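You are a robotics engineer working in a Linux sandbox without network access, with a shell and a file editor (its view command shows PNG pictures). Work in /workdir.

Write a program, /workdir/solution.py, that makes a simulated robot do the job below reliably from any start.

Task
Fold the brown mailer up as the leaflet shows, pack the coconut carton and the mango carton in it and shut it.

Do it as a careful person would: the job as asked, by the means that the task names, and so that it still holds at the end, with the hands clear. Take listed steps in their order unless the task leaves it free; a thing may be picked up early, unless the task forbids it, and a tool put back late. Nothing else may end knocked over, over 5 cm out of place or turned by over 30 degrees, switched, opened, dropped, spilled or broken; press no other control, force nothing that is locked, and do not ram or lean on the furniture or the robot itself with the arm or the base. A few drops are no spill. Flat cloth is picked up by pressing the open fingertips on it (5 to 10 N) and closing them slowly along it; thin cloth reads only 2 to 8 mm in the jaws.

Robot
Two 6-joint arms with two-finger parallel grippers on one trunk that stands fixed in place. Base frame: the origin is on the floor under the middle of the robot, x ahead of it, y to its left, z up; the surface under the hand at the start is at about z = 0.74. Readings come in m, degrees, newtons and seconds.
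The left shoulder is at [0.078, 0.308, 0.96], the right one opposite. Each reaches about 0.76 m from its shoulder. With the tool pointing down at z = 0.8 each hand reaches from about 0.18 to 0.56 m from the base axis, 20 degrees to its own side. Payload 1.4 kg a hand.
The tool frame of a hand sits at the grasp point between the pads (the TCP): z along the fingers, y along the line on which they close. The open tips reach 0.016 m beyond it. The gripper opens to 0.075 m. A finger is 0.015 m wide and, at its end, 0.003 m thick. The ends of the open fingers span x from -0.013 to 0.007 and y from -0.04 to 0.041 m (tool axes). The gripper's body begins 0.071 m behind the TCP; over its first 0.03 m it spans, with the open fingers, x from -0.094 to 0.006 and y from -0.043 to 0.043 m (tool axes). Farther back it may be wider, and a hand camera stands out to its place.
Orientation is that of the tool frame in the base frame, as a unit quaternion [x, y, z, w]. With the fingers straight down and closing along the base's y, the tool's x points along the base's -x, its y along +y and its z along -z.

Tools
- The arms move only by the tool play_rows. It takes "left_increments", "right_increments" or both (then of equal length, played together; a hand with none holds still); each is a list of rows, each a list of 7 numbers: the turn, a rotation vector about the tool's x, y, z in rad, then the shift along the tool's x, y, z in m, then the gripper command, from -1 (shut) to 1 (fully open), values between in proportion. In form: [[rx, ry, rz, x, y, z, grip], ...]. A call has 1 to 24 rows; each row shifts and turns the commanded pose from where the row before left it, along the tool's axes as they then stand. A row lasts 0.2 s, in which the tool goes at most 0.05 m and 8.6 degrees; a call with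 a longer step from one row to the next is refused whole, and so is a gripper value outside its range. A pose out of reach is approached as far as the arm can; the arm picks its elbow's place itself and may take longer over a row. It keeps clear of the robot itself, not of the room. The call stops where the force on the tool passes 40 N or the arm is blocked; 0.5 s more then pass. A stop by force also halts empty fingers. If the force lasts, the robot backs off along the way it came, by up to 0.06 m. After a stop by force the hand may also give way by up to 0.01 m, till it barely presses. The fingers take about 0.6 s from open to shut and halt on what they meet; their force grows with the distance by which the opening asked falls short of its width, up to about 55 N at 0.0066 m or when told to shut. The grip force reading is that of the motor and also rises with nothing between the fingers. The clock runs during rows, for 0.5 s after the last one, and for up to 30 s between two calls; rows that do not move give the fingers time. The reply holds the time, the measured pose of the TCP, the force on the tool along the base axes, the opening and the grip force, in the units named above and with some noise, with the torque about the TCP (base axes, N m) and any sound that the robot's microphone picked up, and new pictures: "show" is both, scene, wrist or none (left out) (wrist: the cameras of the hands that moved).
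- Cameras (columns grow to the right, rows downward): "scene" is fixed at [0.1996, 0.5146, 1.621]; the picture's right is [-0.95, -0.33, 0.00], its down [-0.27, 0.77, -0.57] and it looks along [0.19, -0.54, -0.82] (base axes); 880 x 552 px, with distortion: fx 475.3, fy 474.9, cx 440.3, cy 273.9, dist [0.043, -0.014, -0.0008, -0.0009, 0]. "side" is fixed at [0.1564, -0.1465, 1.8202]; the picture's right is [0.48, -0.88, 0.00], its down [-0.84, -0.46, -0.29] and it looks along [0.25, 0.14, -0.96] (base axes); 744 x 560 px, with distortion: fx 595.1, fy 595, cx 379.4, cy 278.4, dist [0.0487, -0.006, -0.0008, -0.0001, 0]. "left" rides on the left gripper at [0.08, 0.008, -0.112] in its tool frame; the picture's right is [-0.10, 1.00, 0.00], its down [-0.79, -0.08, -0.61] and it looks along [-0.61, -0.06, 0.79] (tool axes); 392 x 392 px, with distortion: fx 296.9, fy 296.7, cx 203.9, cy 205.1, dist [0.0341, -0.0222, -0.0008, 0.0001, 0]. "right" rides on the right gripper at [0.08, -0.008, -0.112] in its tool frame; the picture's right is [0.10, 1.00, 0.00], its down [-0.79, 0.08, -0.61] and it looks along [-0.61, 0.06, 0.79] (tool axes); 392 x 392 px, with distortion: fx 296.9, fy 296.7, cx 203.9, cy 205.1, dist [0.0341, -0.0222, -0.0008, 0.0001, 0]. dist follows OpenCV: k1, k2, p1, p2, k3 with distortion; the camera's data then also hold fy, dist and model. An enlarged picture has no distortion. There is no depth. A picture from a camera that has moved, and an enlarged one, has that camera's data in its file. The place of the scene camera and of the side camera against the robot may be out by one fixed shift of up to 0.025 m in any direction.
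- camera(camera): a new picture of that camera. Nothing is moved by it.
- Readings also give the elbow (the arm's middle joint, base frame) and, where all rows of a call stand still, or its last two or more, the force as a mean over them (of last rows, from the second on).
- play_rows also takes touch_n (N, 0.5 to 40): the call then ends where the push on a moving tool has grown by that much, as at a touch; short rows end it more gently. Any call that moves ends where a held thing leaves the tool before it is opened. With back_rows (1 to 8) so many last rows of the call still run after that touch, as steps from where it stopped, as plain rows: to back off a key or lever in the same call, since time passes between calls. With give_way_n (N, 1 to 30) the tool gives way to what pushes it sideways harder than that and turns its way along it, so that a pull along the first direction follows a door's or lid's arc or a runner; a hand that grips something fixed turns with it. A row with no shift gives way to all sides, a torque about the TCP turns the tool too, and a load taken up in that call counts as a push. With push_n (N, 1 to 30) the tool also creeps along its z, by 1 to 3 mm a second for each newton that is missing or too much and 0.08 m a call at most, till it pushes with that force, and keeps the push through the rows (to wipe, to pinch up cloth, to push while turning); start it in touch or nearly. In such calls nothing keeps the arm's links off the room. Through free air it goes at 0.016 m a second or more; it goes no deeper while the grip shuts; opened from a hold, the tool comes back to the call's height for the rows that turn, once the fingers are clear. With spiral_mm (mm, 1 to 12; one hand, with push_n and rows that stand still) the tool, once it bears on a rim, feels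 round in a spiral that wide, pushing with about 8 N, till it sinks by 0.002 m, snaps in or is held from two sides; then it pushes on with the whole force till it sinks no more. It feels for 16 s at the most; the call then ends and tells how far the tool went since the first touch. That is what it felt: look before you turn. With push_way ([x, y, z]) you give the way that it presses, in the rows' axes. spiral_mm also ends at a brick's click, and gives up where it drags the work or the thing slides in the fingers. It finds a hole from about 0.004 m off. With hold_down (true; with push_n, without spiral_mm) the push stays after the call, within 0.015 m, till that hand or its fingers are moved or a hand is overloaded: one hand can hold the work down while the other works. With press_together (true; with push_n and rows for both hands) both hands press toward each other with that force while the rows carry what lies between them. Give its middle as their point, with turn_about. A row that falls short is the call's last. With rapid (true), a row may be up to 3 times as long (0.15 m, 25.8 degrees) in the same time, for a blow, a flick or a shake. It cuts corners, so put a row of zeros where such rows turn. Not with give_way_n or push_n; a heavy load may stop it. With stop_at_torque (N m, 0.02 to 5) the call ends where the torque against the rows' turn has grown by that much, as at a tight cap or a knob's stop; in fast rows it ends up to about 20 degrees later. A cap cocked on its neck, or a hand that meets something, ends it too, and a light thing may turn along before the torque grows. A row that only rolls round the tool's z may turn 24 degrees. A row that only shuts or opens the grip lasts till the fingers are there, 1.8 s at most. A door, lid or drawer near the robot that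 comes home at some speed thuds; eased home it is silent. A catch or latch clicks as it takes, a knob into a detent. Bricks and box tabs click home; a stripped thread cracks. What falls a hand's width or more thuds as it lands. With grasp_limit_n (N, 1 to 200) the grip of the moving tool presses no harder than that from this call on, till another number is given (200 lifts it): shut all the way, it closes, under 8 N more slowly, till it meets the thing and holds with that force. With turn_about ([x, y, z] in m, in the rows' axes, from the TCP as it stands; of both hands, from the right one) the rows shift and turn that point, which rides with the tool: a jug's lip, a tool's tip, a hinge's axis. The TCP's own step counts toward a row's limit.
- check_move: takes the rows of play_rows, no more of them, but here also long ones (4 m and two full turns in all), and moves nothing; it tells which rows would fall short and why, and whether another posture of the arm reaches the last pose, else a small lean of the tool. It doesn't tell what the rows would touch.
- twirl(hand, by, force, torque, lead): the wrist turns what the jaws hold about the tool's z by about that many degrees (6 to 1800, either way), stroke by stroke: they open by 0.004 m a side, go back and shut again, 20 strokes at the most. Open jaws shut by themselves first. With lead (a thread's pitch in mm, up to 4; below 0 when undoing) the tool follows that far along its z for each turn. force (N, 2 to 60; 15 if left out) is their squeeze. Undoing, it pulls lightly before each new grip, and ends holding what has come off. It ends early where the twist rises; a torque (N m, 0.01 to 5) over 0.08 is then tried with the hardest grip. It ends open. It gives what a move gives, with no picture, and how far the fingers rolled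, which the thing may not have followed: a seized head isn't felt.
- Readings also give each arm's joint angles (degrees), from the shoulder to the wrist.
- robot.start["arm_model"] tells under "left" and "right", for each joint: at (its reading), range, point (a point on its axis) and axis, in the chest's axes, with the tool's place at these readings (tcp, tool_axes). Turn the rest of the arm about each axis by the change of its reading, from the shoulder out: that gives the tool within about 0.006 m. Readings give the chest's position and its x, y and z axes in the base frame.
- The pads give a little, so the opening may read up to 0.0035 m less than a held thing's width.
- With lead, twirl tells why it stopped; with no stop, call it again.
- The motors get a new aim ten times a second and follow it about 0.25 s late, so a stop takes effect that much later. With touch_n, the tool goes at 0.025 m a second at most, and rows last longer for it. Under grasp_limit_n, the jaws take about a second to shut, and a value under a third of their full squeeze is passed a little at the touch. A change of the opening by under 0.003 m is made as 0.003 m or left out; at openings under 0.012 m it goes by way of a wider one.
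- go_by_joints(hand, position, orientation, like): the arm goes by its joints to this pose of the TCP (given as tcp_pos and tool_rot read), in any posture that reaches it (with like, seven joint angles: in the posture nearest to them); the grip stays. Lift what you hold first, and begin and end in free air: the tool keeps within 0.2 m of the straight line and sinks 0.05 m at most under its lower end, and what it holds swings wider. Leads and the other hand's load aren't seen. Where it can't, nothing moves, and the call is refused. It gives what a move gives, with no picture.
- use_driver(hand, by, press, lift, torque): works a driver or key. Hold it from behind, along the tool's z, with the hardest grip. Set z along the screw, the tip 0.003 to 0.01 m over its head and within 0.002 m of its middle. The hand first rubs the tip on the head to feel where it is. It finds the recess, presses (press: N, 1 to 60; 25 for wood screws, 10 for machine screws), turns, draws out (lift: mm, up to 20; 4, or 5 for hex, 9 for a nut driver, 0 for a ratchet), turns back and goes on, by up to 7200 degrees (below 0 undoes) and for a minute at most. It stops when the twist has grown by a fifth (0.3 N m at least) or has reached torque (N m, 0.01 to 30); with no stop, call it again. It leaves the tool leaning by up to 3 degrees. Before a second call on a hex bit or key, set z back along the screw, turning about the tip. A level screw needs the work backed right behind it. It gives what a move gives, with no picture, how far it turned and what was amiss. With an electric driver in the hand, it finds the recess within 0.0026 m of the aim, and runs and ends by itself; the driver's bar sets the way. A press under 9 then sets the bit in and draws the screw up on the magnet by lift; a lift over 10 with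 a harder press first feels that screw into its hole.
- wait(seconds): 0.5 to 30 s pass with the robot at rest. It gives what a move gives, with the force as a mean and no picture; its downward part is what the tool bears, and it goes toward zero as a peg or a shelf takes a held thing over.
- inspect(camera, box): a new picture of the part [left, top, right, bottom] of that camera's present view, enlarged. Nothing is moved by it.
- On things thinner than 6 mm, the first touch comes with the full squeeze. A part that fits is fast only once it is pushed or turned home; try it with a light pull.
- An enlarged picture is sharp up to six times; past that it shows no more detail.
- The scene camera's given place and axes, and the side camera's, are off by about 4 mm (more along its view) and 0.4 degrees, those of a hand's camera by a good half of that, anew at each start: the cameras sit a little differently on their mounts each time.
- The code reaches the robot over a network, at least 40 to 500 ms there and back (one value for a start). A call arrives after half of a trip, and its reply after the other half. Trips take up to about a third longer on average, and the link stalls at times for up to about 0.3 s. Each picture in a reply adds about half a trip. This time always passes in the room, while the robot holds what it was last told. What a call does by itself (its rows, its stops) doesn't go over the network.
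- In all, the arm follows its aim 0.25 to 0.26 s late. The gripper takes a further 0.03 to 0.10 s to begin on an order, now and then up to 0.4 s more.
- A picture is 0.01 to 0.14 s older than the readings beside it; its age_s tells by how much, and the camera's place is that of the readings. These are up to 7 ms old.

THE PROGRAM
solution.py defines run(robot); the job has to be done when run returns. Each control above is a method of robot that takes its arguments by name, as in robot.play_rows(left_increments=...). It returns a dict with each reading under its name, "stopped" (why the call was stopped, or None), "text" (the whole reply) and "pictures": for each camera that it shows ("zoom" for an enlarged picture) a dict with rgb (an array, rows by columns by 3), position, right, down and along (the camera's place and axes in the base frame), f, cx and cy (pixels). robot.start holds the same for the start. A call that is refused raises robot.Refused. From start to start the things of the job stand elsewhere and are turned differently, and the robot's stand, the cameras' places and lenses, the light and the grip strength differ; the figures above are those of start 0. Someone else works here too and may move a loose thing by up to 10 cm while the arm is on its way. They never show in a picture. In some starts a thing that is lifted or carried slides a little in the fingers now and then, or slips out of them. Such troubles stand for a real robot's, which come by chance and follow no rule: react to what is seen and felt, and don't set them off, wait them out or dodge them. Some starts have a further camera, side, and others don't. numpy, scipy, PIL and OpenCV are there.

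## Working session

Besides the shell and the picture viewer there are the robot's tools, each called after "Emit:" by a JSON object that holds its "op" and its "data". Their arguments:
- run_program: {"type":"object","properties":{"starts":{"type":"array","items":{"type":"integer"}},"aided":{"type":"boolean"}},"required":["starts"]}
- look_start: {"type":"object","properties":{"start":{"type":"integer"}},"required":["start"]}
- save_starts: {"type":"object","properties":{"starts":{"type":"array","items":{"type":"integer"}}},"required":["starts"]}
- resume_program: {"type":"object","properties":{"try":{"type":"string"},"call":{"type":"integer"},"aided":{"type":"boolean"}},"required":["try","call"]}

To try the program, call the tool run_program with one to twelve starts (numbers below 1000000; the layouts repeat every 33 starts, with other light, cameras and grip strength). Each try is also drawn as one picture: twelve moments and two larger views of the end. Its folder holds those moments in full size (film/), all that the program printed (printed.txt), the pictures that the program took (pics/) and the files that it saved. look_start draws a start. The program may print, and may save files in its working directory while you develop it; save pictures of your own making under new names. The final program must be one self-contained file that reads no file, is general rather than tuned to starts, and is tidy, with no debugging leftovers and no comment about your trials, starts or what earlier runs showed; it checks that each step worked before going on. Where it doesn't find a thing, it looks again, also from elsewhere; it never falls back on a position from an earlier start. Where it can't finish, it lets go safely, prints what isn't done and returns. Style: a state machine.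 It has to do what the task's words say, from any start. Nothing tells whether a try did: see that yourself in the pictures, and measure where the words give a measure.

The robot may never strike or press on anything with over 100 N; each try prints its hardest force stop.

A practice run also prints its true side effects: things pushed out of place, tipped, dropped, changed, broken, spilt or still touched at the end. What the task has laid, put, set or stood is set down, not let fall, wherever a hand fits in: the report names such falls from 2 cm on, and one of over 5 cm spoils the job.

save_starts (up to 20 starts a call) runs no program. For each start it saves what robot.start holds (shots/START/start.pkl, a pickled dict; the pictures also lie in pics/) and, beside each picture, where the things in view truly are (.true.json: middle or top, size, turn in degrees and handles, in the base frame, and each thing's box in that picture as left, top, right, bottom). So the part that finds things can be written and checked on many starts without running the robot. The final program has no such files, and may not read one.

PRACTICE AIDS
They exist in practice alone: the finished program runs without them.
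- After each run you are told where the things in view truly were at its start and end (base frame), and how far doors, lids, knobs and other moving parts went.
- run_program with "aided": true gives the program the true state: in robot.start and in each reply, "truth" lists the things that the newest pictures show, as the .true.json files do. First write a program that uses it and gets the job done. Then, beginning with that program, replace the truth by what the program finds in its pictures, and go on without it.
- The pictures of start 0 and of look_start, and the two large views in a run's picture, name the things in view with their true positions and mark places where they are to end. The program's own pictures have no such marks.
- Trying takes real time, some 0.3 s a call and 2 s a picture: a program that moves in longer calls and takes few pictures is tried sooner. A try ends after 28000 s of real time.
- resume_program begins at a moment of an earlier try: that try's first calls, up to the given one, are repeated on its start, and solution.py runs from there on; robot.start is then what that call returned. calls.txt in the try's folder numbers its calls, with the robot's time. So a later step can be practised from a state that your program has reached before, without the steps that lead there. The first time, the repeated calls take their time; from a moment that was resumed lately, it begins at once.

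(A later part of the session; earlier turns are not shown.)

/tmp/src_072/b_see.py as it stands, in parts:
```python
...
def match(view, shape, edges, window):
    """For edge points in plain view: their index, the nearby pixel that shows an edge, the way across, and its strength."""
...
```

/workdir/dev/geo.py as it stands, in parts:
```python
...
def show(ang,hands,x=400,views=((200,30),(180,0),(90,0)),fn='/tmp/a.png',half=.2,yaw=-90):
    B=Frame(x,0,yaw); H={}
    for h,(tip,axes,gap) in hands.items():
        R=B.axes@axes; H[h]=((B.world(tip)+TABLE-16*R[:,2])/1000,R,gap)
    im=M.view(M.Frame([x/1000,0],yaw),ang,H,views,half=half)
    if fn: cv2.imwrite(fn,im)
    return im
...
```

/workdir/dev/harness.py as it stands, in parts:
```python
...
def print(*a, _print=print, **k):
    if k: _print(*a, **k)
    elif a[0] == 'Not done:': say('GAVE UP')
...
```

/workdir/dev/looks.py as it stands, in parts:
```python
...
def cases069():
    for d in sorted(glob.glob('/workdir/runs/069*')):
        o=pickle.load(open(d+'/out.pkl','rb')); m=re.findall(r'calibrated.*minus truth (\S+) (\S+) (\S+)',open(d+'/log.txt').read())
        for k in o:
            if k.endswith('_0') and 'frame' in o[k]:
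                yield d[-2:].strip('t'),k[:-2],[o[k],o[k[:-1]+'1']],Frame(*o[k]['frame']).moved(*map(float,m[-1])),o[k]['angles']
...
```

Emit:
{"op": "run_program", "data": {"starts": [6,10,13,19,28,30,4,11], "aided": true}}

```text
start 6: the program ran to its end; ended at 1120 s after 519 calls; force stops 0; side effects: mailer is still touched; mailer left back ear is still touched; picture: runs/072_start6/film.png
truly, at the start (base frame, m): brown mailer middle [0.478, 0.199, 0.741], turned 95.0 degrees; coconut carton middle [0.647, 0.502, 0.75], turned 132.0 degrees; brown mailer inside top [0.474, 0.198, 0.743], turned 95.0 degrees; mango carton middle [0.552, -0.139, 0.75], turned -28.0 degrees; brown mailer right lid wing middle [0.295, 0.289, 0.741], turned to 0.0 degrees (shut 90.0, open 0.0); brown mailer right back ear middle [0.382, 0.306, 0.741], turned to 0.0 degrees (shut 90.0, open 0.0); brown mailer right inner wall middle [0.461, 0.392, 0.741], turned to 0.0 degrees (shut 90.0, open 0.0); brown mailer right wall top middle [0.464, 0.358, 0.741], turned to 0.0 degrees (shut 90.0, open 0.0); brown mailer right outer wall middle [0.467, 0.323, 0.741], turned to -0.0 degrees (shut 90.0, open 0.0); brown mailer tuck flap middle [0.222, 0.177, 0.741], turned to -0.0 degrees (shut 90.0, open 0.0); brown mailer lid middle [0.304, 0.184, 0.741], turned to -0.0 degrees (shut 90.0, open 0.0)
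truly, at the end (base frame, m): brown mailer middle [0.405, -0.006, 0.741], turned -87.0 degrees; coconut carton middle [0.462, 0.497, 0.75], turned 170.0 degrees; brown mailer inside top [0.409, -0.006, 0.743], turned -87.0 degrees; mango carton middle [0.46, -0.374, 0.75], turned 0.0 degrees; brown mailer left back ear middle [0.434, 0.091, 0.773], turned to 76.4 degrees (shut 90.0, open 0.0); brown mailer right front ear middle [0.377, -0.098, 0.772], turned to 89.5 degrees (shut 90.0, open 0.0); brown mailer left front ear middle [0.367, 0.085, 0.772], turned to 83.9 degrees (shut 90.0, open 0.0); brown mailer front wall middle [0.347, -0.009, 0.773], turned to 88.0 degrees (shut 90.0, open 0.0); brown mailer left outer wall middle [0.398, 0.119, 0.742], turned to 0.0 degrees (shut 90.0, open 0.0); brown mailer right inner wall middle [0.409, -0.092, 0.773], turned to 87.8 degrees (shut 90.0, open 0.0); brown mailer right outer wall middle [0.41, -0.1, 0.773], turned to 89.5 degrees (shut 90.0, open 0.0); brown mailer right wall top middle [0.409, -0.096, 0.804], turned to 91.6 degrees (shut 90.0, open 0.0); brown mailer left wall top middle [0.396, 0.153, 0.742], turned to -0.1 degrees (shut 90.0, open 0.0); brown mailer right back ear middle [0.443, -0.094, 0.773], turned to 89.5 degrees (shut 90.0, open 0.0); brown mailer left lid wing middle [0.464, 0.102, 0.859], turned to -0.7 degrees (shut 90.0, open 0.0); brown mailer back wall middle [0.463, -0.003, 0.773], turned to 85.9 degrees (shut 90.0, open 0.0)
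truly, parts that move: brown mailer right lid wing turns from 90 (shut) to 0 (open) degrees: 0 at the start, 0 to 0.1 on the way, 0 at the end; brown mailer right back ear turns from 90 (shut) to 0 (open) degrees: 0 at the start, 0 to 152.8 on the way, 89.5 at the end; brown mailer right inner wall turns from 90 (shut) to 0 (open) degrees: 0 at the start, 0 to 104.6 on the way, 87.8 at the end; brown mailer right wall top turns from 90 (shut) to 0 (open) degrees: 0 at the start, -0.1 to 99.1 on the way, 91.6 at the end; brown mailer right outer wall turns from 90 (shut) to 0 (open) degrees: -0 at the start, -0 to 90.4 on the way, 89.5 at the end; brown mailer tuck flap turns from 90 (shut) to 0 (open) degrees: -0 at the start, -1.2 to -0 on the way, -1.2 at the end; brown mailer lid turns from 90 (shut) to 0 (open) degrees: -0 at the start, -0.2 to -0 on the way, -0.2 at the end; brown mailer back wall turns from 90 (shut) to 0 (open) degrees: -0 at the start, -0 to 89.5 on the way, 85.9 at the end

start 10: the program ran to its end; ended at 855 s after 408 calls; force stops 1, the hardest at 40 N; side effects: none; picture: runs/072_start10/film.png
truly, at the start (base frame, m): brown mailer middle [0.449, 0.077, 0.741], turned -128.0 degrees; coconut carton middle [0.611, 0.347, 0.75], turned 160.0 degrees; brown mailer inside top [0.452, 0.074, 0.743], turned -128.0 degrees; mango carton middle [0.689, -0.197, 0.75], turned 47.0 degrees; brown mailer left front ear middle [0.453, 0.221, 0.741], turned to -0.0 degrees (shut 90.0, open 0.0); brown mailer right inner wall middle [0.329, -0.076, 0.741], turned to 0.0 degrees (shut 90.0, open 0.0)
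truly, at the end (base frame, m): brown mailer middle [0.412, -0.005, 0.742], turned -93.0 degrees; coconut carton middle [0.611, 0.347, 0.75], turned 160.0 degrees; brown mailer inside top [0.416, -0.005, 0.743], turned -93.0 degrees; mango carton middle [0.463, -0.379, 0.75], turned -1.0 degrees
truly, parts that move: brown mailer left front ear turns from 90 (shut) to 0 (open) degrees: -0 at the start, -32.2 to 158.1 on the way, 93 at the end; brown mailer right inner wall turns from 90 (shut) to 0 (open) degrees: 0 at the start, 0 to 43.4 on the way, 19.4 at the end; brown mailer left outer wall turns from 90 (shut) to 0 (open) degrees: -0 at the start, -0 to 0.6 on the way, -0 at the end; brown mailer front wall turns from 90 (shut) to 0 (open) degrees: 0 at the start, 0 to 148 on the way, 82.7 at the end; brown mailer left wall top turns from 90 (shut) to 0 (open) degrees: 0 at the start, -0.1 to 0.3 on the way, 0.3 at the end; brown mailer left inner wall turns from 90 (shut) to 0 (open) degrees: 0 at the start, 0 to 0.1 on the way, 0 at the end; brown mailer left back ear turns from 90 (shut) to 0 (open) degrees: 0 at the start, 0 to 54.9 on the way, 38.1 at the end; brown mailer right front ear turns from 90 (shut) to 0 (open) degrees: -0 at the start, -32.9 to 152.1 on the way, 89.2 at the end

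start 13: the program ran to its end; ended at 1047 s after 487 calls; force stops 0; side effects: none; picture: runs/072_start13/film.png
truly, at the start (base frame, m): brown mailer middle [0.358, 0.045, 0.741], turned -161.0 degrees; coconut carton middle [0.395, 0.316, 0.75], turned -37.0 degrees; brown mailer inside top [0.359, 0.042, 0.743], turned -161.0 degrees; mango carton middle [0.389, -0.369, 0.75], turned 75.0 degrees; brown mailer right lid wing middle [0.314, -0.154, 0.741], turned to 0.0 degrees (shut 90.0, open 0.0); brown mailer lid middle [0.414, -0.12, 0.741], turned to -0.0 degrees (shut 90.0, open 0.0); brown mailer tuck flap middle [0.441, -0.198, 0.741], turned to -0.0 degrees (shut 90.0, open 0.0); brown mailer right back ear middle [0.277, -0.074, 0.741], turned to 0.0 degrees (shut 90.0, open 0.0); brown mailer back wall middle [0.386, -0.038, 0.741], turned to -0.0 degrees (shut 90.0, open 0.0); brown mailer left lid wing middle [0.514, -0.086, 0.741], turned to 0.0 degrees (shut 90.0, open 0.0); brown mailer right outer wall middle [0.239, 0.005, 0.741], turned to -0.0 degrees (shut 90.0, open 0.0); brown mailer left back ear middle [0.494, 0.0, 0.741], turned to 0.0 degrees (shut 90.0, open 0.0); brown mailer right wall top middle [0.206, -0.006, 0.741], turned to -0.0 degrees (shut 90.0, open 0.0); brown mailer right inner wall middle [0.174, -0.017, 0.741], turned to -0.0 degrees (shut 90.0, open 0.0); brown mailer left outer wall middle [0.476, 0.086, 0.741], turned to -0.0 degrees (shut 90.0, open 0.0); brown mailer right front ear middle [0.221, 0.09, 0.741], turned to -0.0 degrees (shut 90.0, open 0.0)
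truly, at the end (base frame, m): brown mailer middle [0.446, 0.006, 0.742], turned -73.0 degrees; coconut carton middle [0.461, 0.381, 0.75], turned 1.0 degrees; brown mailer inside top [0.45, 0.007, 0.743], turned -73.0 degrees; mango carton middle [0.387, -0.369, 0.75], turned 74.0 degrees; brown mailer left front ear middle [0.389, 0.083, 0.772], turned to 89.3 degrees (shut 90.0, open 0.0); brown mailer left back ear middle [0.478, 0.114, 0.78], turned to 82.3 degrees (shut 90.0, open 0.0); brown mailer front wall middle [0.392, -0.011, 0.773], turned to 89.7 degrees (shut 90.0, open 0.0); brown mailer left outer wall middle [0.408, 0.126, 0.742], turned to 0.3 degrees (shut 90.0, open 0.0); brown mailer left wall top middle [0.398, 0.159, 0.742], turned to -0.1 degrees (shut 90.0, open 0.0); brown mailer right front ear middle [0.443, -0.089, 0.772], turned to 89.1 degrees (shut 90.0, open 0.0); brown mailer left inner wall middle [0.388, 0.191, 0.742], turned to 0.0 degrees (shut 90.0, open 0.0); brown mailer back wall middle [0.522, 0.03, 0.763], turned to 41.7 degrees (shut 90.0, open 0.0); brown mailer right outer wall middle [0.48, -0.102, 0.766], turned to 49.9 degrees (shut 90.0, open 0.0); brown mailer left lid wing middle [0.552, 0.15, 0.82], turned to 0.5 degrees (shut 90.0, open 0.0); brown mailer right inner wall middle [0.478, -0.094, 0.807], turned to 72.6 degrees (shut 90.0, open 0.0); brown mailer right wall top middle [0.486, -0.122, 0.793], turned to 36.8 degrees (shut 90.0, open 0.0)
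truly, parts that move: brown mailer right lid wing turns from 90 (shut) to 0 (open) degrees: 0 at the start, 0 to 0.1 on the way, 0.1 at the end; brown mailer lid turns from 90 (shut) to 0 (open) degrees: -0 at the start, -0.3 to -0 on the way, -0.3 at the end; brown mailer tuck flap turns from 90 (shut) to 0 (open) degrees: -0 at the start, -0 to -0 on the way, 0 at the end; brown mailer right back ear turns from 90 (shut) to 0 (open) degrees: 0 at the start, 0 to 149.5 on the way, 88 at the end; brown mailer back wall turns from 90 (shut) to 0 (open) degrees: -0 at the start, -0 to 89.2 on the way, 41.7 at the end; brown mailer left lid wing turns from 90 (shut) to 0 (open) degrees: 0 at the start, 0 to 0.6 on the way, 0.5 at the end; brown mailer right outer wall turns from 90 (shut) to 0 (open) degrees: -0 at the start, -0 to 90.5 on the way, 49.9 at the end; brown mailer left back ear turns from 90 (shut) to 0 (open) degrees: 0 at the start, 0 to 150.9 on the way, 82.3 at the end

start 19: the program ran to its end; ended at 954 s after 426 calls; force stops 0; side effects: none; picture: runs/072_start19/film.png
truly, at the start (base frame, m): brown mailer middle [0.546, 0.188, 0.741], turned 150.0 degrees; coconut carton middle [0.398, 0.433, 0.75], turned -154.0 degrees; brown mailer inside top [0.544, 0.184, 0.743], turned 150.0 degrees; mango carton middle [0.638, -0.178, 0.75], turned 101.0 degrees; brown mailer right inner wall middle [0.378, 0.286, 0.741], turned to 0.0 degrees (shut 90.0, open 0.0); brown mailer right wall top middle [0.408, 0.268, 0.741], turned to 0.0 degrees (shut 90.0, open 0.0); brown mailer right front ear middle [0.49, 0.32, 0.741], turned to -0.0 degrees (shut 90.0, open 0.0); brown mailer tuck flap middle [0.416, -0.034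, 0.741], turned to -0.0 degrees (shut 90.0, open 0.0)
truly, at the end (base frame, m): brown mailer middle [0.404, 0.005, 0.742], turned -88.0 degrees; coconut carton middle [0.398, 0.433, 0.75], turned -154.0 degrees; brown mailer inside top [0.408, 0.006, 0.743], turned -88.0 degrees; mango carton middle [0.473, -0.361, 0.75], turned -3.0 degrees
truly, parts that move: brown mailer right inner wall turns from 90 (shut) to 0 (open) degrees: 0 at the start, 0 to 34.3 on the way, 14.8 at the end; brown mailer right wall top turns from 90 (shut) to 0 (open) degrees: 0 at the start, -0.1 to 15.6 on the way, 3.7 at the end; brown mailer right front ear turns from 90 (shut) to 0 (open) degrees: -0 at the start, -34.9 to 154.8 on the way, 91 at the end; brown mailer tuck flap turns from 90 (shut) to 0 (open) degrees: -0 at the start, -0 to 0.1 on the way, 0.1 at the end; brown mailer right outer wall turns from 90 (shut) to 0 (open) degrees: -0 at the start, -0 to 79.8 on the way, 43 at the end; brown mailer right back ear turns from 90 (shut) to 0 (open) degrees: 0 at the start, 0 to 150.9 on the way, 88.8 at the end; brown mailer back wall turns from 90 (shut) to 0 (open) degrees: -0 at the start, -0 to -0 on the way, -0 at the end; brown mailer right lid wing turns from 90 (shut) to 0 (open) degrees: 0 at the start, 0 to 0 on the way, 0 at the end

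start 28: the program ran to its end; ended at 1861 s after 863 calls; force stops 0; side effects: none; picture: runs/072_start28/film.png
truly, at the start (base frame, m): brown mailer middle [0.379, 0.0, 0.741], turned 139.0 degrees; coconut carton middle [0.505, 0.393, 0.75], turned -143.0 degrees; brown mailer inside top [0.376, -0.003, 0.743], turned 139.0 degrees; mango carton middle [0.468, -0.224, 0.75], turned 41.0 degrees; brown mailer left lid wing middle [0.342, -0.2, 0.741], turned to 0.0 degrees (shut 90.0, open 0.0); brown mailer tuck flap middle [0.209, -0.193, 0.741], turned to -0.0 degrees (shut 90.0, open 0.0); brown mailer lid middle [0.264, -0.131, 0.741], turned to -0.0 degrees (shut 90.0, open 0.0); brown mailer left back ear middle [0.408, -0.141, 0.741], turned to 0.0 degrees (shut 90.0, open 0.0)
truly, at the end (base frame, m): brown mailer middle [0.391, -0.003, 0.741], turned -88.0 degrees; coconut carton middle [0.38, 0.003, 0.753], turned 89.0 degrees; brown mailer inside top [0.395, -0.003, 0.743], turned -88.0 degrees; mango carton middle [0.383, 0.001, 0.774], turned 88.0 degrees
truly, parts that move: brown mailer left lid wing turns from 90 (shut) to 0 (open) degrees: 0 at the start, -5.9 to 156.2 on the way, 92.2 at the end; brown mailer tuck flap turns from 90 (shut) to 0 (open) degrees: -0 at the start, -0.9 to 127.8 on the way, 70.7 at the end; brown mailer lid turns from 90 (shut) to 0 (open) degrees: -0 at the start, -23.7 to 60.9 on the way, 27.8 at the end; brown mailer left back ear turns from 90 (shut) to 0 (open) degrees: 0 at the start, 0 to 152.3 on the way, 89.5 at the end; brown mailer right front ear turns from 90 (shut) to 0 (open) degrees: -0 at the start, -32.3 to 155 on the way, 89.5 at the end; brown mailer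 front wall turns from 90 (shut) to 0 (open) degrees: 0 at the start, 0 to 147.9 on the way, 89.9 at the end; brown mailer right outer wall turns from 90 (shut) to 0 (open) degrees: -0 at the start, -0 to 90.5 on the way, 89.6 at the end; brown mailer right wall top turns from 90 (shut) to 0 (open) degrees: 0 at the start, -0.1 to 90.6 on the way, 87.8 at the end

start 30: the program ran to its end; ended at 1652 s after 796 calls; force stops 2, the hardest at 41 N; side effects: none; picture: runs/072_start30/film.png
truly, at the start (base frame, m): brown mailer middle [0.491, 0.062, 0.741], turned 98.0 degrees; coconut carton middle [0.545, 0.341, 0.75], turned -139.0 degrees; brown mailer inside top [0.487, 0.062, 0.743], turned 98.0 degrees; mango carton middle [0.483, -0.339, 0.75], turned -59.0 degrees; brown mailer left lid wing middle [0.333, -0.067, 0.741], turned to 0.0 degrees (shut 90.0, open 0.0); brown mailer left back ear middle [0.422, -0.064, 0.741], turned to 0.0 degrees (shut 90.0, open 0.0); brown mailer lid middle [0.318, 0.037, 0.741], turned to -0.0 degrees (shut 90.0, open 0.0); brown mailer tuck flap middle [0.236, 0.024, 0.741], turned to -0.0 degrees (shut 90.0, open 0.0); brown mailer back wall middle [0.404, 0.049, 0.741], turned to -0.0 degrees (shut 90.0, open 0.0); brown mailer left outer wall middle [0.509, -0.061, 0.741], turned to -0.0 degrees (shut 90.0, open 0.0); brown mailer left wall top middle [0.514, -0.096, 0.741], turned to 0.0 degrees (shut 90.0, open 0.0); brown mailer left inner wall middle [0.519, -0.13, 0.741], turned to 0.0 degrees (shut 90.0, open 0.0); brown mailer right lid wing middle [0.302, 0.141, 0.741], turned to 0.0 degrees (shut 90.0, open 0.0); brown mailer right back ear middle [0.388, 0.163, 0.741],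 turned to 0.0 degrees (shut 90.0, open 0.0); brown mailer left front ear middle [0.593, -0.039, 0.741], turned to -0.0 degrees (shut 90.0, open 0.0); brown mailer front wall middle [0.578, 0.075, 0.741], turned to 0.0 degrees (shut 90.0, open 0.0)
truly, at the end (base frame, m): brown mailer middle [0.479, -0.013, 0.741], turned -86.0 degrees; coconut carton middle [0.47, -0.006, 0.753], turned 90.0 degrees; brown mailer inside top [0.483, -0.013, 0.743], turned -86.0 degrees; mango carton middle [0.45, -0.378, 0.75], turned -2.0 degrees
truly, parts that move: brown mailer left lid wing turns from 90 (shut) to 0 (open) degrees: 0 at the start, 0 to 0.6 on the way, 0.5 at the end; brown mailer left back ear turns from 90 (shut) to 0 (open) degrees: 0 at the start, 0 to 148.3 on the way, 89.5 at the end; brown mailer lid turns from 90 (shut) to 0 (open) degrees: -0 at the start, -1.6 to 0.4 on the way, -1.4 at the end; brown mailer tuck flap turns from 90 (shut) to 0 (open) degrees: -0 at the start, -0.3 to 0.1 on the way, 0.1 at the end; brown mailer back wall turns from 90 (shut) to 0 (open) degrees: -0 at the start, -0 to 89.7 on the way, 89.4 at the end; brown mailer left outer wall turns from 90 (shut) to 0 (open) degrees: -0 at the start, -0 to 90.4 on the way, 89.6 at the end; brown mailer left wall top turns from 90 (shut) to 0 (open) degrees: 0 at the start, -0.1 to 98.4 on the way, 91.7 at the end; brown mailer left inner wall turns from 90 (shut) to 0 (open) degrees: 0 at the start, 0 to 109.5 on the way, 87.7 at the end

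start 4: the program ran to its end; ended at 1550 s after 763 calls; force stops 0; side effects: none; picture: runs/072_start4/film.png
truly, at the start (base frame, m): brown mailer middle [0.372, -0.056, 0.741], turned -99.0 degrees; coconut carton middle [0.434, 0.34, 0.75], turned 78.0 degrees; brown mailer inside top [0.376, -0.057, 0.743], turned -99.0 degrees; mango carton middle [0.527, -0.287, 0.75], turned -40.0 degrees; brown mailer left front ear middle [0.304, 0.071, 0.741], turned to -0.0 degrees (shut 90.0, open 0.0); brown mailer left outer wall middle [0.392, 0.067, 0.741], turned to -0.0 degrees (shut 90.0, open 0.0); brown mailer front wall middle [0.285, -0.042, 0.741], turned to 0.0 degrees (shut 90.0, open 0.0); brown mailer left wall top middle [0.397, 0.102, 0.741], turned to 0.0 degrees (shut 90.0, open 0.0); brown mailer left inner wall middle [0.402, 0.136, 0.741], turned to 0.0 degrees (shut 90.0, open 0.0); brown mailer left back ear middle [0.476, 0.044, 0.741], turned to 0.0 degrees (shut 90.0, open 0.0); brown mailer right front ear middle [0.269, -0.156, 0.741], turned to -0.0 degrees (shut 90.0, open 0.0); brown mailer back wall middle [0.459, -0.07, 0.741], turned to -0.0 degrees (shut 90.0, open 0.0); brown mailer right inner wall middle [0.342, -0.248, 0.741], turned to 0.0 degrees (shut 90.0, open 0.0); brown mailer right outer wall middle [0.353, -0.18, 0.741], turned to -0.0 degrees (shut 90.0, open 0.0); brown mailer left lid wing middle [0.561, 0.021, 0.741], turned to 0.0 degrees (shut 90.0, open 0.0); brown mailer right wall top middle [0.347, -0.214, 0.741], turned to 0.0 degrees (shut 90.0, open 0.0)
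truly, at the end (base frame, m): brown mailer middle [0.404, -0.032, 0.741], turned -84.0 degrees; coconut carton middle [0.395, -0.023, 0.753], turned -88.0 degrees; brown mailer inside top [0.408, -0.031, 0.743], turned -84.0 degrees; mango carton middle [0.393, -0.024, 0.774], turned 93.0 degrees
truly, parts that move: brown mailer left front ear turns from 90 (shut) to 0 (open) degrees: -0 at the start, -48 to 154.1 on the way, 89.5 at the end; brown mailer left outer wall turns from 90 (shut) to 0 (open) degrees: -0 at the start, -0 to 90.4 on the way, 89.6 at the end; brown mailer front wall turns from 90 (shut) to 0 (open) degrees: 0 at the start, 0 to 151.9 on the way, 90.7 at the end; brown mailer left wall top turns from 90 (shut) to 0 (open) degrees: 0 at the start, 0 to 98.4 on the way, 89.6 at the end; brown mailer left inner wall turns from 90 (shut) to 0 (open) degrees: 0 at the start, 0 to 110.1 on the way, 89.8 at the end; brown mailer left back ear turns from 90 (shut) to 0 (open) degrees: 0 at the start, 0 to 149.3 on the way, 89.5 at the end; brown mailer right front ear turns from 90 (shut) to 0 (open) degrees: -0 at the start, -48 to 154.7 on the way, 89.5 at the end; brown mailer back wall turns from 90 (shut) to 0 (open) degrees: -0 at the start, -0 to 91.2 on the way, 89.6 at the end

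start 11: the program ran to its end; ended at 1138 s after 534 calls; force stops 0; side effects: mailer is still touched; mailer left back ear is still touched; picture: runs/072_start11/film.png
truly, at the start (base frame, m): brown mailer middle [0.304, 0.026, 0.741], turned -53.0 degrees; coconut carton middle [0.354, 0.368, 0.75], turned -52.0 degrees; brown mailer inside top [0.307, 0.028, 0.743], turned -53.0 degrees; mango carton middle [0.318, -0.323, 0.75], turned -117.0 degrees; brown mailer right front ear middle [0.304, -0.118, 0.741], turned to -0.0 degrees (shut 90.0, open 0.0); brown mailer right outer wall middle [0.379, -0.074, 0.741], turned to -0.0 degrees (shut 90.0, open 0.0); brown mailer right wall top middle [0.4, -0.102, 0.741], turned to 0.0 degrees (shut 90.0, open 0.0); brown mailer right inner wall middle [0.421, -0.129, 0.741], turned to 0.0 degrees (shut 90.0, open 0.0); brown mailer front wall middle [0.234, -0.027, 0.741], turned to 0.0 degrees (shut 90.0, open 0.0); brown mailer right back ear middle [0.443, -0.014, 0.741], turned to 0.0 degrees (shut 90.0, open 0.0); brown mailer back wall middle [0.375, 0.079, 0.741], turned to -0.0 degrees (shut 90.0, open 0.0); brown mailer left front ear middle [0.166, 0.066, 0.741], turned to -0.0 degrees (shut 90.0, open 0.0); brown mailer right lid wing middle [0.507, 0.047, 0.741], turned to 0.0 degrees (shut 90.0, open 0.0); brown mailer left outer wall middle [0.229, 0.126, 0.741], turned to -0.0 degrees (shut 90.0, open 0.0); brown mailer left lid wing middle [0.381, 0.215, 0.741], turned to 0.0 degrees (shut 90.0, open 0.0); brown mailer lid middle [0.444, 0.131, 0.741], turned to -0.0 degrees (shut 90.0, open 0.0)
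truly, at the end (base frame, m): brown mailer middle [0.358, -0.012, 0.742], turned -84.0 degrees; coconut carton middle [0.354, 0.368, 0.75], turned -52.0 degrees; brown mailer inside top [0.362, -0.012, 0.744], turned -84.0 degrees; mango carton middle [0.463, -0.378, 0.75], turned 179.0 degrees; brown mailer right front ear middle [0.336, -0.109, 0.772], turned to 81.2 degrees (shut 90.0, open 0.0); brown mailer left back ear middle [0.407, 0.085, 0.782], turned to 84.1 degrees (shut 90.0, open 0.0); brown mailer left front ear middle [0.318, 0.074, 0.774], turned to 90.7 degrees (shut 90.0, open 0.0); brown mailer left outer wall middle [0.346, 0.112, 0.744], turned to 0.2 degrees (shut 90.0, open 0.0); brown mailer front wall middle [0.302, -0.018, 0.774], turned to 89.6 degrees (shut 90.0, open 0.0); brown mailer right outer wall middle [0.37, -0.135, 0.751], turned to 17.9 degrees (shut 90.0, open 0.0); brown mailer left wall top middle [0.343, 0.147, 0.744], turned to -0.1 degrees (shut 90.0, open 0.0); brown mailer right inner wall middle [0.372, -0.149, 0.79], turned to 73.2 degrees (shut 90.0, open 0.0); brown mailer right wall top middle [0.374, -0.167, 0.763], turned to 39.3 degrees (shut 90.0, open 0.0); brown mailer right back ear middle [0.427, -0.105, 0.78], turned to 70.6 degrees (shut 90.0, open 0.0); brown mailer left inner wall middle [0.34, 0.181, 0.745], turned to 0.0 degrees (shut 90.0, open 0.0); brown mailer back wall middle [0.436, -0.005, 0.766], turned to 48.3 degrees (shut 90.0, open 0.0)
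truly, parts that move: brown mailer right front ear turns from 90 (shut) to 0 (open) degrees: -0 at the start, -54.7 to 152 on the way, 81.2 at the end; brown mailer right outer wall turns from 90 (shut) to 0 (open) degrees: -0 at the start, -0 to 90.5 on the way, 17.9 at the end; brown mailer right wall top turns from 90 (shut) to 0 (open) degrees: 0 at the start, -0.1 to 70.3 on the way, 39.3 at the end; brown mailer right inner wall turns from 90 (shut) to 0 (open) degrees: 0 at the start, 0 to 133.2 on the way, 73.2 at the end; brown mailer front wall turns from 90 (shut) to 0 (open) degrees: 0 at the start, 0 to 153.8 on the way, 89.6 at the end; brown mailer right back ear turns from 90 (shut) to 0 (open) degrees: 0 at the start, 0 to 152.2 on the way, 70.6 at the end; brown mailer back wall turns from 90 (shut) to 0 (open) degrees: -0 at the start, -0 to 91.5 on the way, 48.3 at the end; brown mailer left front ear turns from 90 (shut) to 0 (open) degrees: -0 at the start, -54.7 to 155.2 on the way, 90.7 at the end
```

```bash
cd /workdir; cat > dev/show.py <<'EOF'
"""show.py run start [first state] : compact log"""
import sys,glob,re
for d in sorted(glob.glob('/workdir/runs/%s_start%s'%(sys.argv[1],sys.argv[2]))):
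    first=int(sys.argv[3]) if len(sys.argv)>3 else 0; on=first==0; out='== '+d.split('/')[-1]
    for l in open(d+'/log.txt'):
        l=l.rstrip(); m=re.match(r'(\d+) (.*) (#\d+) \d+s$',l)
        if m:
            on=on or int(m[1])>=first
            if on: out+='\n%s%s %s'%(m[1],'+'*('again' in l),m[3])
        elif on:
            if l.startswith('#'): l=re.sub(r' \[\d+ -?\d+ -?\d+ .*','',l); l=re.sub(r'\|e .*?\|F','F',l)[:110]
            out+=' |'+re.sub(r'\s+',' ',l).replace(' look ','').replace('off ','')
    print(out)
EOF
python dev/show.py 072 28; python dev/show.py 072 4;
```

```text
== 072_start28
0 #0 | calibrated 11111111 [377 1 138.7] minus truth -1.8 0.9 -0.3
1 #25 | took mango right (0, 0) gap 45.1
2 #106 | calibrated 11111111111111111111111111 [357 0 -90.6] minus truth -1.4 2.3 0.4
3 #165 |R [357 -0 -91] 0 -0 -0.5 a0.96 |R [356 3 -92] 1 -1 -0.2 a0.95 front=1/-0 feR=4/2
3+ #210 |R [358 1 -93] 0 -1 -0.3 a0.94 front=12/12 feR=28/27
4 #230 |R [358 2 -93] 0 -1 -0.3 a0.94 feR=12/9 front=7/7
5 #241 |R [361 1 -92] -0 -1 0.0 a0.81 front=88/87 feR=-8/-8 *feL=0/-15
6 #256 |R [362 1 -92] 1 0 -0.2 a0.80 feR=-9/-8 *feL=0/-15 |R [361 1 -92] 1 -0 -0.2 a0.85 feR=91/91 front=85/85 *feL=0/-15
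7 #289 |R [361 1 -92] 0 -1 -0.0 a0.83 beR=90/91 *feL=0/-15
8 #309 |R [360 1 -92] -0 -2 0.1 a0.81 outR=43/43 inR=17/17 topR=1/2 *feL=0/-15
9 #332 |L [361 2 -92] -1 -1 -0.1 a0.80 feL=-16/-15 |L [360 2 -92] -1 -1 -0.2 a0.81 feL=89/91 front=84/84
10 #361 |L [360 2 -92] -1 -0 -0.3 a0.84 beL=89/90
11 #382 |R [359 2 -91] -1 -2 -0.2 a0.77 back=89/88 lid=2/0
12 #417 |R [362 1 -90] -1 -1 -0.4 a0.70 front=91/88 back=88/88
13 #429
14 #429 |#439 990s r tip 73 21 36 F -1 -1 1 |g 44 STOP stopped in row 2 (right hand): the held thing left the tool; the |#467 1039s r tip 93 21 13 F 1 -0 10 |g 14 heard: click, click |L [364 -1 -89] -1 -1 -0.2 a0.79 outR=97/90 topR=89/90 inR=90/90 back=88/88 beL=72/73
15 #481 |L [364 0 -90] -2 3 -1.3 a0.71 outL=42/? inL=-5/14 topL=20/6 *outR=97/90
16 #505 |#525 1159s l tip -88 27 30 F 0 -0 -1 |g 17 STOP stopped in row 4 (left hand): the held thing left the tool; th |#531 1171s l tip -90 24 21 F 1 -0 0 |g 9 heard: click, click |L [367 5 -91] -0 1 -0.3 a0.64 outL=88/90 topL=122/89 inL=119/90 back=88/? *outR=97/90
17 #550 | took coconut left (0, 0) gap 45.5 | found coconut [-0.4 -4.8 2.6] yaw -1 agree 0.99
18 #572 | took mango right (0, 0) gap 45.1 | found mango [ 4.9 23.3 23.6] yaw -35 agree 0.16
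18+ #598 | TROUBLE the mango carton is out of reach #602 | found mango [ 1.1 0.9 23.6] yaw -1 agree 0.92
19 #609 |R [374 1 -88] 0 -1 -0.5 a0.55! *outR=97/90 *topL=122/89 *inL=119/90 |L [378 2 -88] 0 1 0.0 a0.70 lid=3/-1 wL=3/1 *outR=97/90 *topL=122/89 *inL=119/90 |L [379 3 -88] 0 0 -0.5 a0.71 wL=2/-1 lid=6/1 *outR=97/90 *topL=122/89 *inL=119/90
19+ #636 |L [381 3 -89] 0 1 -0.5 a0.71 wL=1/-1 lid=7/1 *outR=97/90 *topL=122/89 *inL=119/90
19+ #649 |L [383 1 -91] -0 1 -0.0 a0.72 wL=1/-1 lid=7/1 *outR=97/90 *topL=122/89 *inL=119/90
19+ #664 |L [383 1 -90] -0 1 0.1 a0.70 wL=92/92 lid=6/0 *outR=97/90 *topL=122/89 *inL=119/90
20 #679 |L [384 2 -90] 0 2 0.1 a0.69 *outR=97/90 *topL=122/89 *inL=119/90 |R [384 -0 -90] 1 -1 -0.3 a0.58 lid=7/0 wR=1/0 *topL=122/89 *inL=119/90 |R [388 2 -88] 1 -1 -0.2 a0.55! wR=2/-0 lid=7/2 *topL=122/89 *inL=119/90
20+ #709 |R [388 2 -88] 0 0 -0.4 a0.57 wR=94/92 lid=3/-0 *topL=122/89 *inL=119/90
21 #724 |R [390 2 -87] -0 -1 -0.8 a0.57 tuck=66/? lid=-8/-11 *topL=122/89 *inL=119/90
22 #741 |L [390 4 -88] 0 2 -0.3 a0.72 *outR=97/90 *topL=122/89 *inL=119/90 |R [390 1 -88] 1 -1 -0.3 a0.61 lid=-7/-11 tuck=60/64 *topL=122/89 *inL=119/90 |R [390 1 -88] 0 -2 -0.6 a0.60 lid=25/22 tuck=67/74 *topL=122/89 *inL=119/90
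22+ #782 |R [389 1 -88] -0 -1 -0.8 a0.59 lid=28/25 tuck=66/73 *topL=122/89 *inL=119/90
22+ #805 |R [390 0 -89] -0 -1 0.0 a0.63 lid=29/27 tuck=66/72 *topL=122/89 *inL=119/90
22+ #828 |R [389 -0 -89] -0 -1 -0.1 a0.61 lid=30/28 tuck=64/71 *topL=122/89 *inL=119/90 | TROUBLE None #851 |GAVE UP
== 072_start4
0 #0 | calibrated 11111111 [376 -52 -98.2] minus truth 3.9 4.0 0.8
1 #25 | took coconut left (0, 0) gap 45.4 | took mango right (12, 0) gap 45.1 |#52 116s r tip 314 129 45 F 0 1 0 |g 35 STOP stopped in row 8 (right hand): the held thing left the tool; the  | TROUBLE the mango carton isn't in the hand #53
1+ #55
2 #68 | calibrated 11111111111111111111111111 [378 -5 -91.1] minus truth 1.7 7.2 0.9
3 #126 |R [377 -5 -91] -0 -0 0.2 a0.95 |R [378 -4 -92] -0 -1 0.2 a0.93 front=15/16 feR=28/27
4 #157 |R [377 -4 -92] -1 -1 0.2 a0.94 feR=11/9 front=10/11
5 #168 |R [381 -5 -91] 1 -0 0.3 a0.81 front=90/90 feR=-24/-23 *feL=0/-25
6 #183 |R [381 -4 -91] 1 0 0.3 a0.80 feR=-23/-23 *feL=0/-25 |R [381 -4 -91] 1 0 0.5 a0.82 feR=90/91 front=87/86 *feL=0/-25
7 #215 |R [380 -4 -91] -1 -0 0.6 a0.85 beR=88/89 *feL=0/-25
8 #234 |R [380 -4 -91] -0 -0 0.1 a0.84 outR=41/41 inR=21/18 topR=1/4 *feL=0/-25
9 #260 |L [381 -3 -91] -0 1 -0.0 a0.81 feL=-26/-25 |L [380 -3 -91] -0 1 0.2 a0.79 feL=89/91 front=85/85
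10 #290 |L [381 -4 -92] -0 1 0.0 a0.81 beL=87/88
11 #312 |R [381 -4 -91] -0 -1 0.8 a0.74 back=90/89 lid=-1/-0
12 #351 |R [384 -5 -89] -1 0 1.1 a0.62 front=95/90 back=89/89
13 #362
14 #362 |#392 826s r tip 91 18 11 F -1 -5 23 |g 14 |O -1 -2 7 heard: click, click |L [385 -5 -89] -2 0 -0.2 a0.78 outR=92/90 topR=82/88 inR=91/92 back=89/89 beL=73/73
15 #405 |L [385 -6 -89] -2 2 -1.3 a0.70 outL=45/? inL=-0/11 topL=12/4
16 #431 |#455 952s l tip -90 23 13 F -1 -1 11 |g 14 |O 1 0 7 heard: click, click |L [387 -3 -90] 0 3 0.6 a0.71 outL=89/90 topL=128/90 inL=91/90 back=89/?
17 #471 | took coconut left (0, 0) gap 45.1 | found coconut [ 0.6 -1.7 2.6] yaw 0 agree 0.82
18 #495 | took mango right (0, 0) gap 45.1 |#506 1059s r tip 260 -13 41 F 1 -0 -0 |g 23 STOP stopped in row 15 (right hand): the held thing left the tool; | TROUBLE the mango carton isn't in the hand #507 | found mango [ 1.2 -48.4 23.6] yaw -0 agree 0.31
18+ #514 | took mango right (0, 0) gap 45.2 | found mango [ -0.2 -28.5 23.6] yaw 4 agree 0.35
18+ #537 | TROUBLE the mango carton is out of reach #541 | found mango [ 0.1 -2.4 23.6] yaw 1 agree 0.68
19 #548 |R [394 -13 -86] 1 -1 0.3 a0.62 *topL=128/90 |L [393 -10 -86] -0 3 0.4 a0.71 lid=-1/-1 wL=3/0 *topL=128/90 |L [397 -12 -87] 0 3 0.8 a0.69 wL=-3/-1 lid=4/1 *topL=128/90
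19+ #576 |L [397 -12 -87] -1 3 0.8 a0.70 wL=90/92 lid=2/-0 *topL=128/90
20 #591 |L [397 -11 -87] -1 3 0.9 a0.70 *topL=128/90 |R [399 -15 -87] 0 -1 0.7 a0.61 lid=4/-0 wR=0/0 *topL=128/90 |R [399 -15 -87] 0 -0 0.1 a0.62 wR=95/93 lid=3/-0 *topL=128/90
21 #624 |R [401 -14 -86] 1 -0 0.9 a0.67 tuck=64/? lid=-8/-8 *topL=128/90
22 #639 |L [400 -12 -86] -1 2 0.7 a0.69 *topL=128/90 |R [402 -15 -86] 1 -0 0.9 a0.69 lid=-8/-8 tuck=72/60 *topL=128/90 |R [402 -15 -86] -0 -0 0.6 a0.63 lid=25/24 tuck=65/70 *topL=128/90
22+ #681 |R [404 -15 -85] -0 0 0.9 a0.62 lid=27/26 tuck=65/69 *topL=128/90
22+ #705 |R [406 -16 -85] 1 -0 -0.0 a0.64 lid=28/28 tuck=63/67 *topL=128/90
22+ #728 |R [406 -24 -83] 1 0 0.2 a0.61 lid=29/29 tuck=61/65 *topL=128/90 | TROUBLE None #751 |GAVE UP
```

```bash
cd /workdir; python - <<'EOF'
p='dev/show.py'; s=open(p).read()
s=s.replace("            out+=' |'","            l=re.sub(r' \\*(feL=0/\\S+|top\\S+|in[LR]\\S+|out\\S+)','',l); l=re.sub(r'STOP stopped in row \\d+ \\(\\w+ hand\\):','STOP',l); l=re.sub(r' \\d+s ([rl]) tip',r' \\1',l)\n            out+=' |'")
open(p,'w').write(s)
EOF
for s in 6 10 13 19 30 11; do python dev/show.py 072 $s 2 | grep -vE '^(3|4|6|7|8|9|10) #[0-9]+( \|[RL] [^|]*)+$' | cut -c1-520; done
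```

```text
== 072_start6
2 #138 | calibrated 11011111111111101111111111 [398 2 -90.9] minus truth -1.5 2.3 0.1
5 #245 |R [401 1 -90] 2 -2 -0.2 a0.82 front=90/89 feR=-20/-19
11 #395 |R [401 2 -91] 1 -2 0.4 a0.76 back=92/89 lid=-4/-0
12 #431 |R [405 1 -88] -1 -1 0.3 a0.62 front=94/90 back=91/90
13 #444 |R [405 -1 -88] -1 -2 0.2 a0.70 back=86/86 lid=1/-0 |R [404 1 -88] -1 -1 -0.1 a0.63 back=89/88 lid=-2/-0
14 #454 |#481 r 93 20 10 F 0 -3 24 |g 14 heard: click, click |L [403 0 -88] -2 -0 -0.4 a0.72 outR=100/90 topR=63/93 inR=92/88 back=90/89 beL=72/72
11+ #494 |L [401 -5 -87] -1 -1 -0.2 a0.71 feL=80/88 |Traceback (most recent call last): | File "solution.py", line 2130, in run | try: experiment(job) | ~~~~~~~~~~^^^^^ | File "solution.py", line 2193, in experiment | finish(job, job.dev_state, Counter(job.dev_tries)) | ~~~~~~^^^^^^^^^^^^^^^^^^^^^^^^^^^^^^^^^^^^^^^^^^^^ | File "solution.py", line 2009, in finish | name = advance(job, name, tries) | File "solution.py", line 2185, in advance | nxt = _advance(job, name, tries) | File "solution.py", line 1993, in advan
== 072_start10
2 #68 | calibrated 11011111111111101111111111 [391 1 -91.2] minus truth -10.3 2.7 0.8
5 #168 |#176 r 21 -15 53 F -1 0 2 |g 30 STOP the force on the tool passed its l | TROUBLE stopped in row 7 (left hand): the force on the tool passed its limit at 40 N #176 |R [396 -1 -90] -0 -1 0.2 a0.87 front=60/60 feR=11/9
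5+ #188 |R [398 -1 -90] 1 -1 -0.0 a0.90 feR=10/9 |R [398 -1 -90] 0 -1 -0.0 a0.83 front=88/88 feR=-8/-8
10+ #357 |L [402 -2 -92] 1 0 -0.2 a0.84 beL=38/37
10+ #370 |L [401 -2 -92] 1 -0 -0.1 a0.84 beL=38/38
10+ #383 |L [402 -2 -92] -0 0 -0.1 a0.83 beL=38/38 | TROUBLE None #396 |GAVE UP
== 072_start13
2 #92 | calibrated 11111111111111111111111111 [377 -4 -91.5] minus truth -7.4 -4.4 -1.5
5 #194 |R [379 -6 -91] 1 -1 0.4 a0.86 front=89/89 feR=-21/-20
11 #341 |R [379 -5 -92] -0 -2 0.5 a0.76 back=92/89 lid=-5/-0
12 #379 |R [383 -6 -90] -1 -1 0.7 a0.62 front=91/90 back=92/89
13 #391 |R [383 -7 -91] 1 -1 0.9 a0.70 back=86/86 lid=0/-0 |R [383 -7 -91] 0 -0 0.9 a0.66 back=90/88 lid=-3/-0
14 #401 |#413 r 82 24 24 F 1 -2 3 |g 24 STOP the held thing left the tool; the  |#414 r 82 24 25 F 0 -0 2 |g 25 STOP the held thing left the tool; the  | TROUBLE the tabs won't go into their slots #448 |R [383 -7 -91] -13 1 -0.0 a0.35! outR=44/50 topR=4/37 inR=13/73 back=90/42 beL=76/75 21s | TROUBLE the mailer isn't to be seen where it was #460
11+ #468 |#478 l -147 -52 149 F -2 -2 -1 |g 75 |O 1 -2 24 left hand out of reach, approached as far as the arm |L [437 1 -73] 1 -1 0.5 a0.57 feL=81/89 *back=90/41 |L [437 1 -73] 1 -1 0.5 a0.57 feL=81/89 *back=90/41 |#483 l -107 -10 64 F 3 1 -1 |g 32 |O -0 -1 23 left hand out of reach, approached as far as the arm c |#484 l -104 -6 67 F 0 -0 -0 |g 46 |O 0 -3 23 left hand out of reach, approached as far as the arm ca |Traceback (most recent call last): | File "solution.py", line 2130, in run | try: experiment(job) | 
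== 072_start19
2 #105 | calibrated 11011111111111101111111111 [402 -10 -91.2] minus truth 2.2 -16.3 -3.2
5 #203 |R [406 -12 -90] 1 -2 0.4 a0.88 front=88/88 feR=-10/-10
10+ #348 |#353 l -34 83 21 F 0 2 -1 |g 32 |O 1 -0 24 STOP the arm was blocked; t | TROUBLE stopped in row 16 (left hand): the arm was blocked; the commanded pose is now the measured one #353 |#356 l -41 81 71 F -1 -1 0 |g 32 |O 2 -2 25 left hand out of reach, approached as far as the arm can: |#357 l -53 59 87 F -1 -4 0 |g 32 |O 1 -2 24 STOP the arm was blocked; t |L [406 -11 -91] -0 0 0.4 a0.76 beL=48/48
10+ #365 |L [406 -11 -91] -1 -0 0.3 a0.79 feL=86/89 |#386 l -138 -74 138 F -0 -0 -1 |g 75 |O 1 -2 24 STOP the arm was blocke | TROUBLE stopped in row 9 (left hand): the arm was blocked; the commanded pose is now the measured one #386
10+ #394 |L [406 -11 -91] 0 0 0.6 a0.64 feL=59/78 *front=84/54 |#407 l -33 93 35 F -1 -1 0 |g 32 |O 1 -2 25 left hand out of reach, approached as far as the arm can: |L [405 -11 -91] -1 1 0.5 a0.63 beL=50/50 *front=84/54 *feL=59/78 | TROUBLE None #414 |GAVE UP
== 072_start30
2 #135 | calibrated 11111111111111111111111111 [381 4 -90.2] minus truth 10.1 1.6 -0.2
5 #234 |R [384 3 -90] 1 -0 0.4 a0.84 front=90/90 feR=-23/-24
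11 #380 |R [383 3 -89] -1 -2 0.8 a0.75 back=89/88 lid=-0/-0
12 #416 |R [384 2 -87] -1 -2 0.9 a0.70 front=95/90 back=89/88
13 #426
14 #426 |#438 r 83 23 22 F -1 -1 1 |g 24 STOP the held thing left the tool; the |#440 r 89 24 23 F 0 -1 0 |g 17 STOP the held thing left the tool; the  |#443 r 91 23 17 F 1 -5 14 |g 9 heard: click, click |L [386 3 -88] -1 0 0.5 a0.74 outR=96/90 topR=86/90 inR=93/90 back=88/88 beL=74/74
15 #456 |L [386 2 -88] -2 1 -0.1 a0.72 outL=43/? inL=-2/11 topL=16/6
16 #482 |#502 l -85 29 29 F 2 1 -1 |g 17 STOP the held thing left the tool; the |#505 l -89 27 20 F -1 -5 15 |g 9 heard: click, click |L [389 4 -88] -1 2 0.5 a0.76 outL=89/90 topL=134/89 inL=24/90 back=89/?
16+ #522 |L [392 6 -89] -1 2 0.1 a0.69 |#572 l -89 19 13 F -2 -3 5 |g 14 |O -0 -2 7 STOP the force on the tool | TROUBLE the tabs won't go into their slots #572 |L [400 9 -89] -0 1 0.2 a0.87 outL=91/90 topL=93/92 inL=92/88 back=91/?
17 #584 | took coconut left (0, 0) gap 45.2 | found coconut [-0.7 -4.2 2.6] yaw 0 agree 0.99
18 #607 | took mango right (0, 0) gap 45.2 | TROUBLE something is in the right hand's way #626 | found mango [-44.1 19.7 23.6] yaw -7 agree 0.23
18+ #642 | took mango right (0, 0) gap 45.2 | TROUBLE something is in the right hand's way #661 | found mango [-45.6 36. 23.6] yaw -18 agree 0.16
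18+ #677 | took mango right (0, 0) gap 45.2 | TROUBLE something is in the right hand's way #698 | found mango [18.7 22.8 23.6] yaw -2 agree 0.41
18+ #714 | took mango right (0, 0) gap 45.2 | TROUBLE something is in the right hand's way #735 | found mango [34.3 26.2 23.6] yaw -0 agree 0.24
18+ #750 | took mango right (0, 0) gap 45.2 |#771 r 3 5 61 F -1 -2 13 |g 45 STOP the force on the tool passed its  | TROUBLE stopped in row 5 (right hand): the force on the tool passed its limit at 41 N #771 | found mango [35.3 29.2 23.6] yaw 0 agree 0.27 | TROUBLE None #784 |GAVE UP
== 072_start11
2 #70 | calibrated 11111111111111111111111111 [353 0 -87.8] minus truth -4.0 1.2 0.2
5 #174 |R [357 -0 -88] 2 -0 0.2 a0.73 front=90/91 feR=-29/-29
11 #322 |R [355 -1 -88] 0 -3 0.1 a0.74 back=90/89 lid=0/0
12 #357 |R [358 -1 -86] -0 -1 -0.2 a0.68 front=95/91 back=89/89
13 #370
14 #370 |#382 r 83 22 24 F -0 -0 3 |g 24 STOP the held thing left the tool; the | TROUBLE the tabs won't go into their slots #412 |R [358 -4 -84] -1 -1 0.2 a0.70! outR=53/51 topR=-2/38 inR=110/72 back=41/? beL=70/72 18s
11+ #424 |L [358 -3 -85] -1 -0 -0.4 a0.79 feL=82/91 |R [361 -6 -85] -0 -3 0.5 a0.71 back=91/91 lid=-0/-1 *feL=82/91
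12+ #451 |R [369 -7 -81] -0 0 -0.2 a0.76 front=94/91 back=91/92 *feL=82/91
13+ #463 |R [371 -7 -82] 2 0 -0.2 a0.74 back=90/89 lid=-2/-1 *feL=82/91
14+ #468 | TROUBLE the tabs won't go into their slots #500 |R [355 -22 -84] 1 -11 0.5 a0.62 outR=29/18 topR=32/39 inR=105/73 back=86/? beL=12/76 *beR=88/71 *feL=82/91 |R [355 -22 -84] 1 -11 0.5 a0.62 outR=29/18 topR=32/39 inR=105/73 back=86/? beL=12/76 *beR=88/71 *feL=82/91 24s
11+ #516 |L [351 -11 -84] -3 -0 -0.6 a0.64 feL=83/91 *back=86/45 *beR=88/71 *beL=12/76 |#529 l -98 -17 55 F 0 0 2 |g 46 |O 0 -2 25 left hand out of reach, approached as far as the arm can: |Traceback (most recent call last): | File "solution.py", line 2130, in run | try: experiment(job) | ~~~~~~~~~~^^^^^ | File "solution.py", line 2193, in experiment | finish(job, job.dev_state, Counter(job.dev_tries)) | ~~~~~~^^^^^^^^^^^^^^^^^^^^^^^^^^^^^^^^^^^^^^^^^^^^ | File "solution.py", line 2009, in finish | name = advance(j
```

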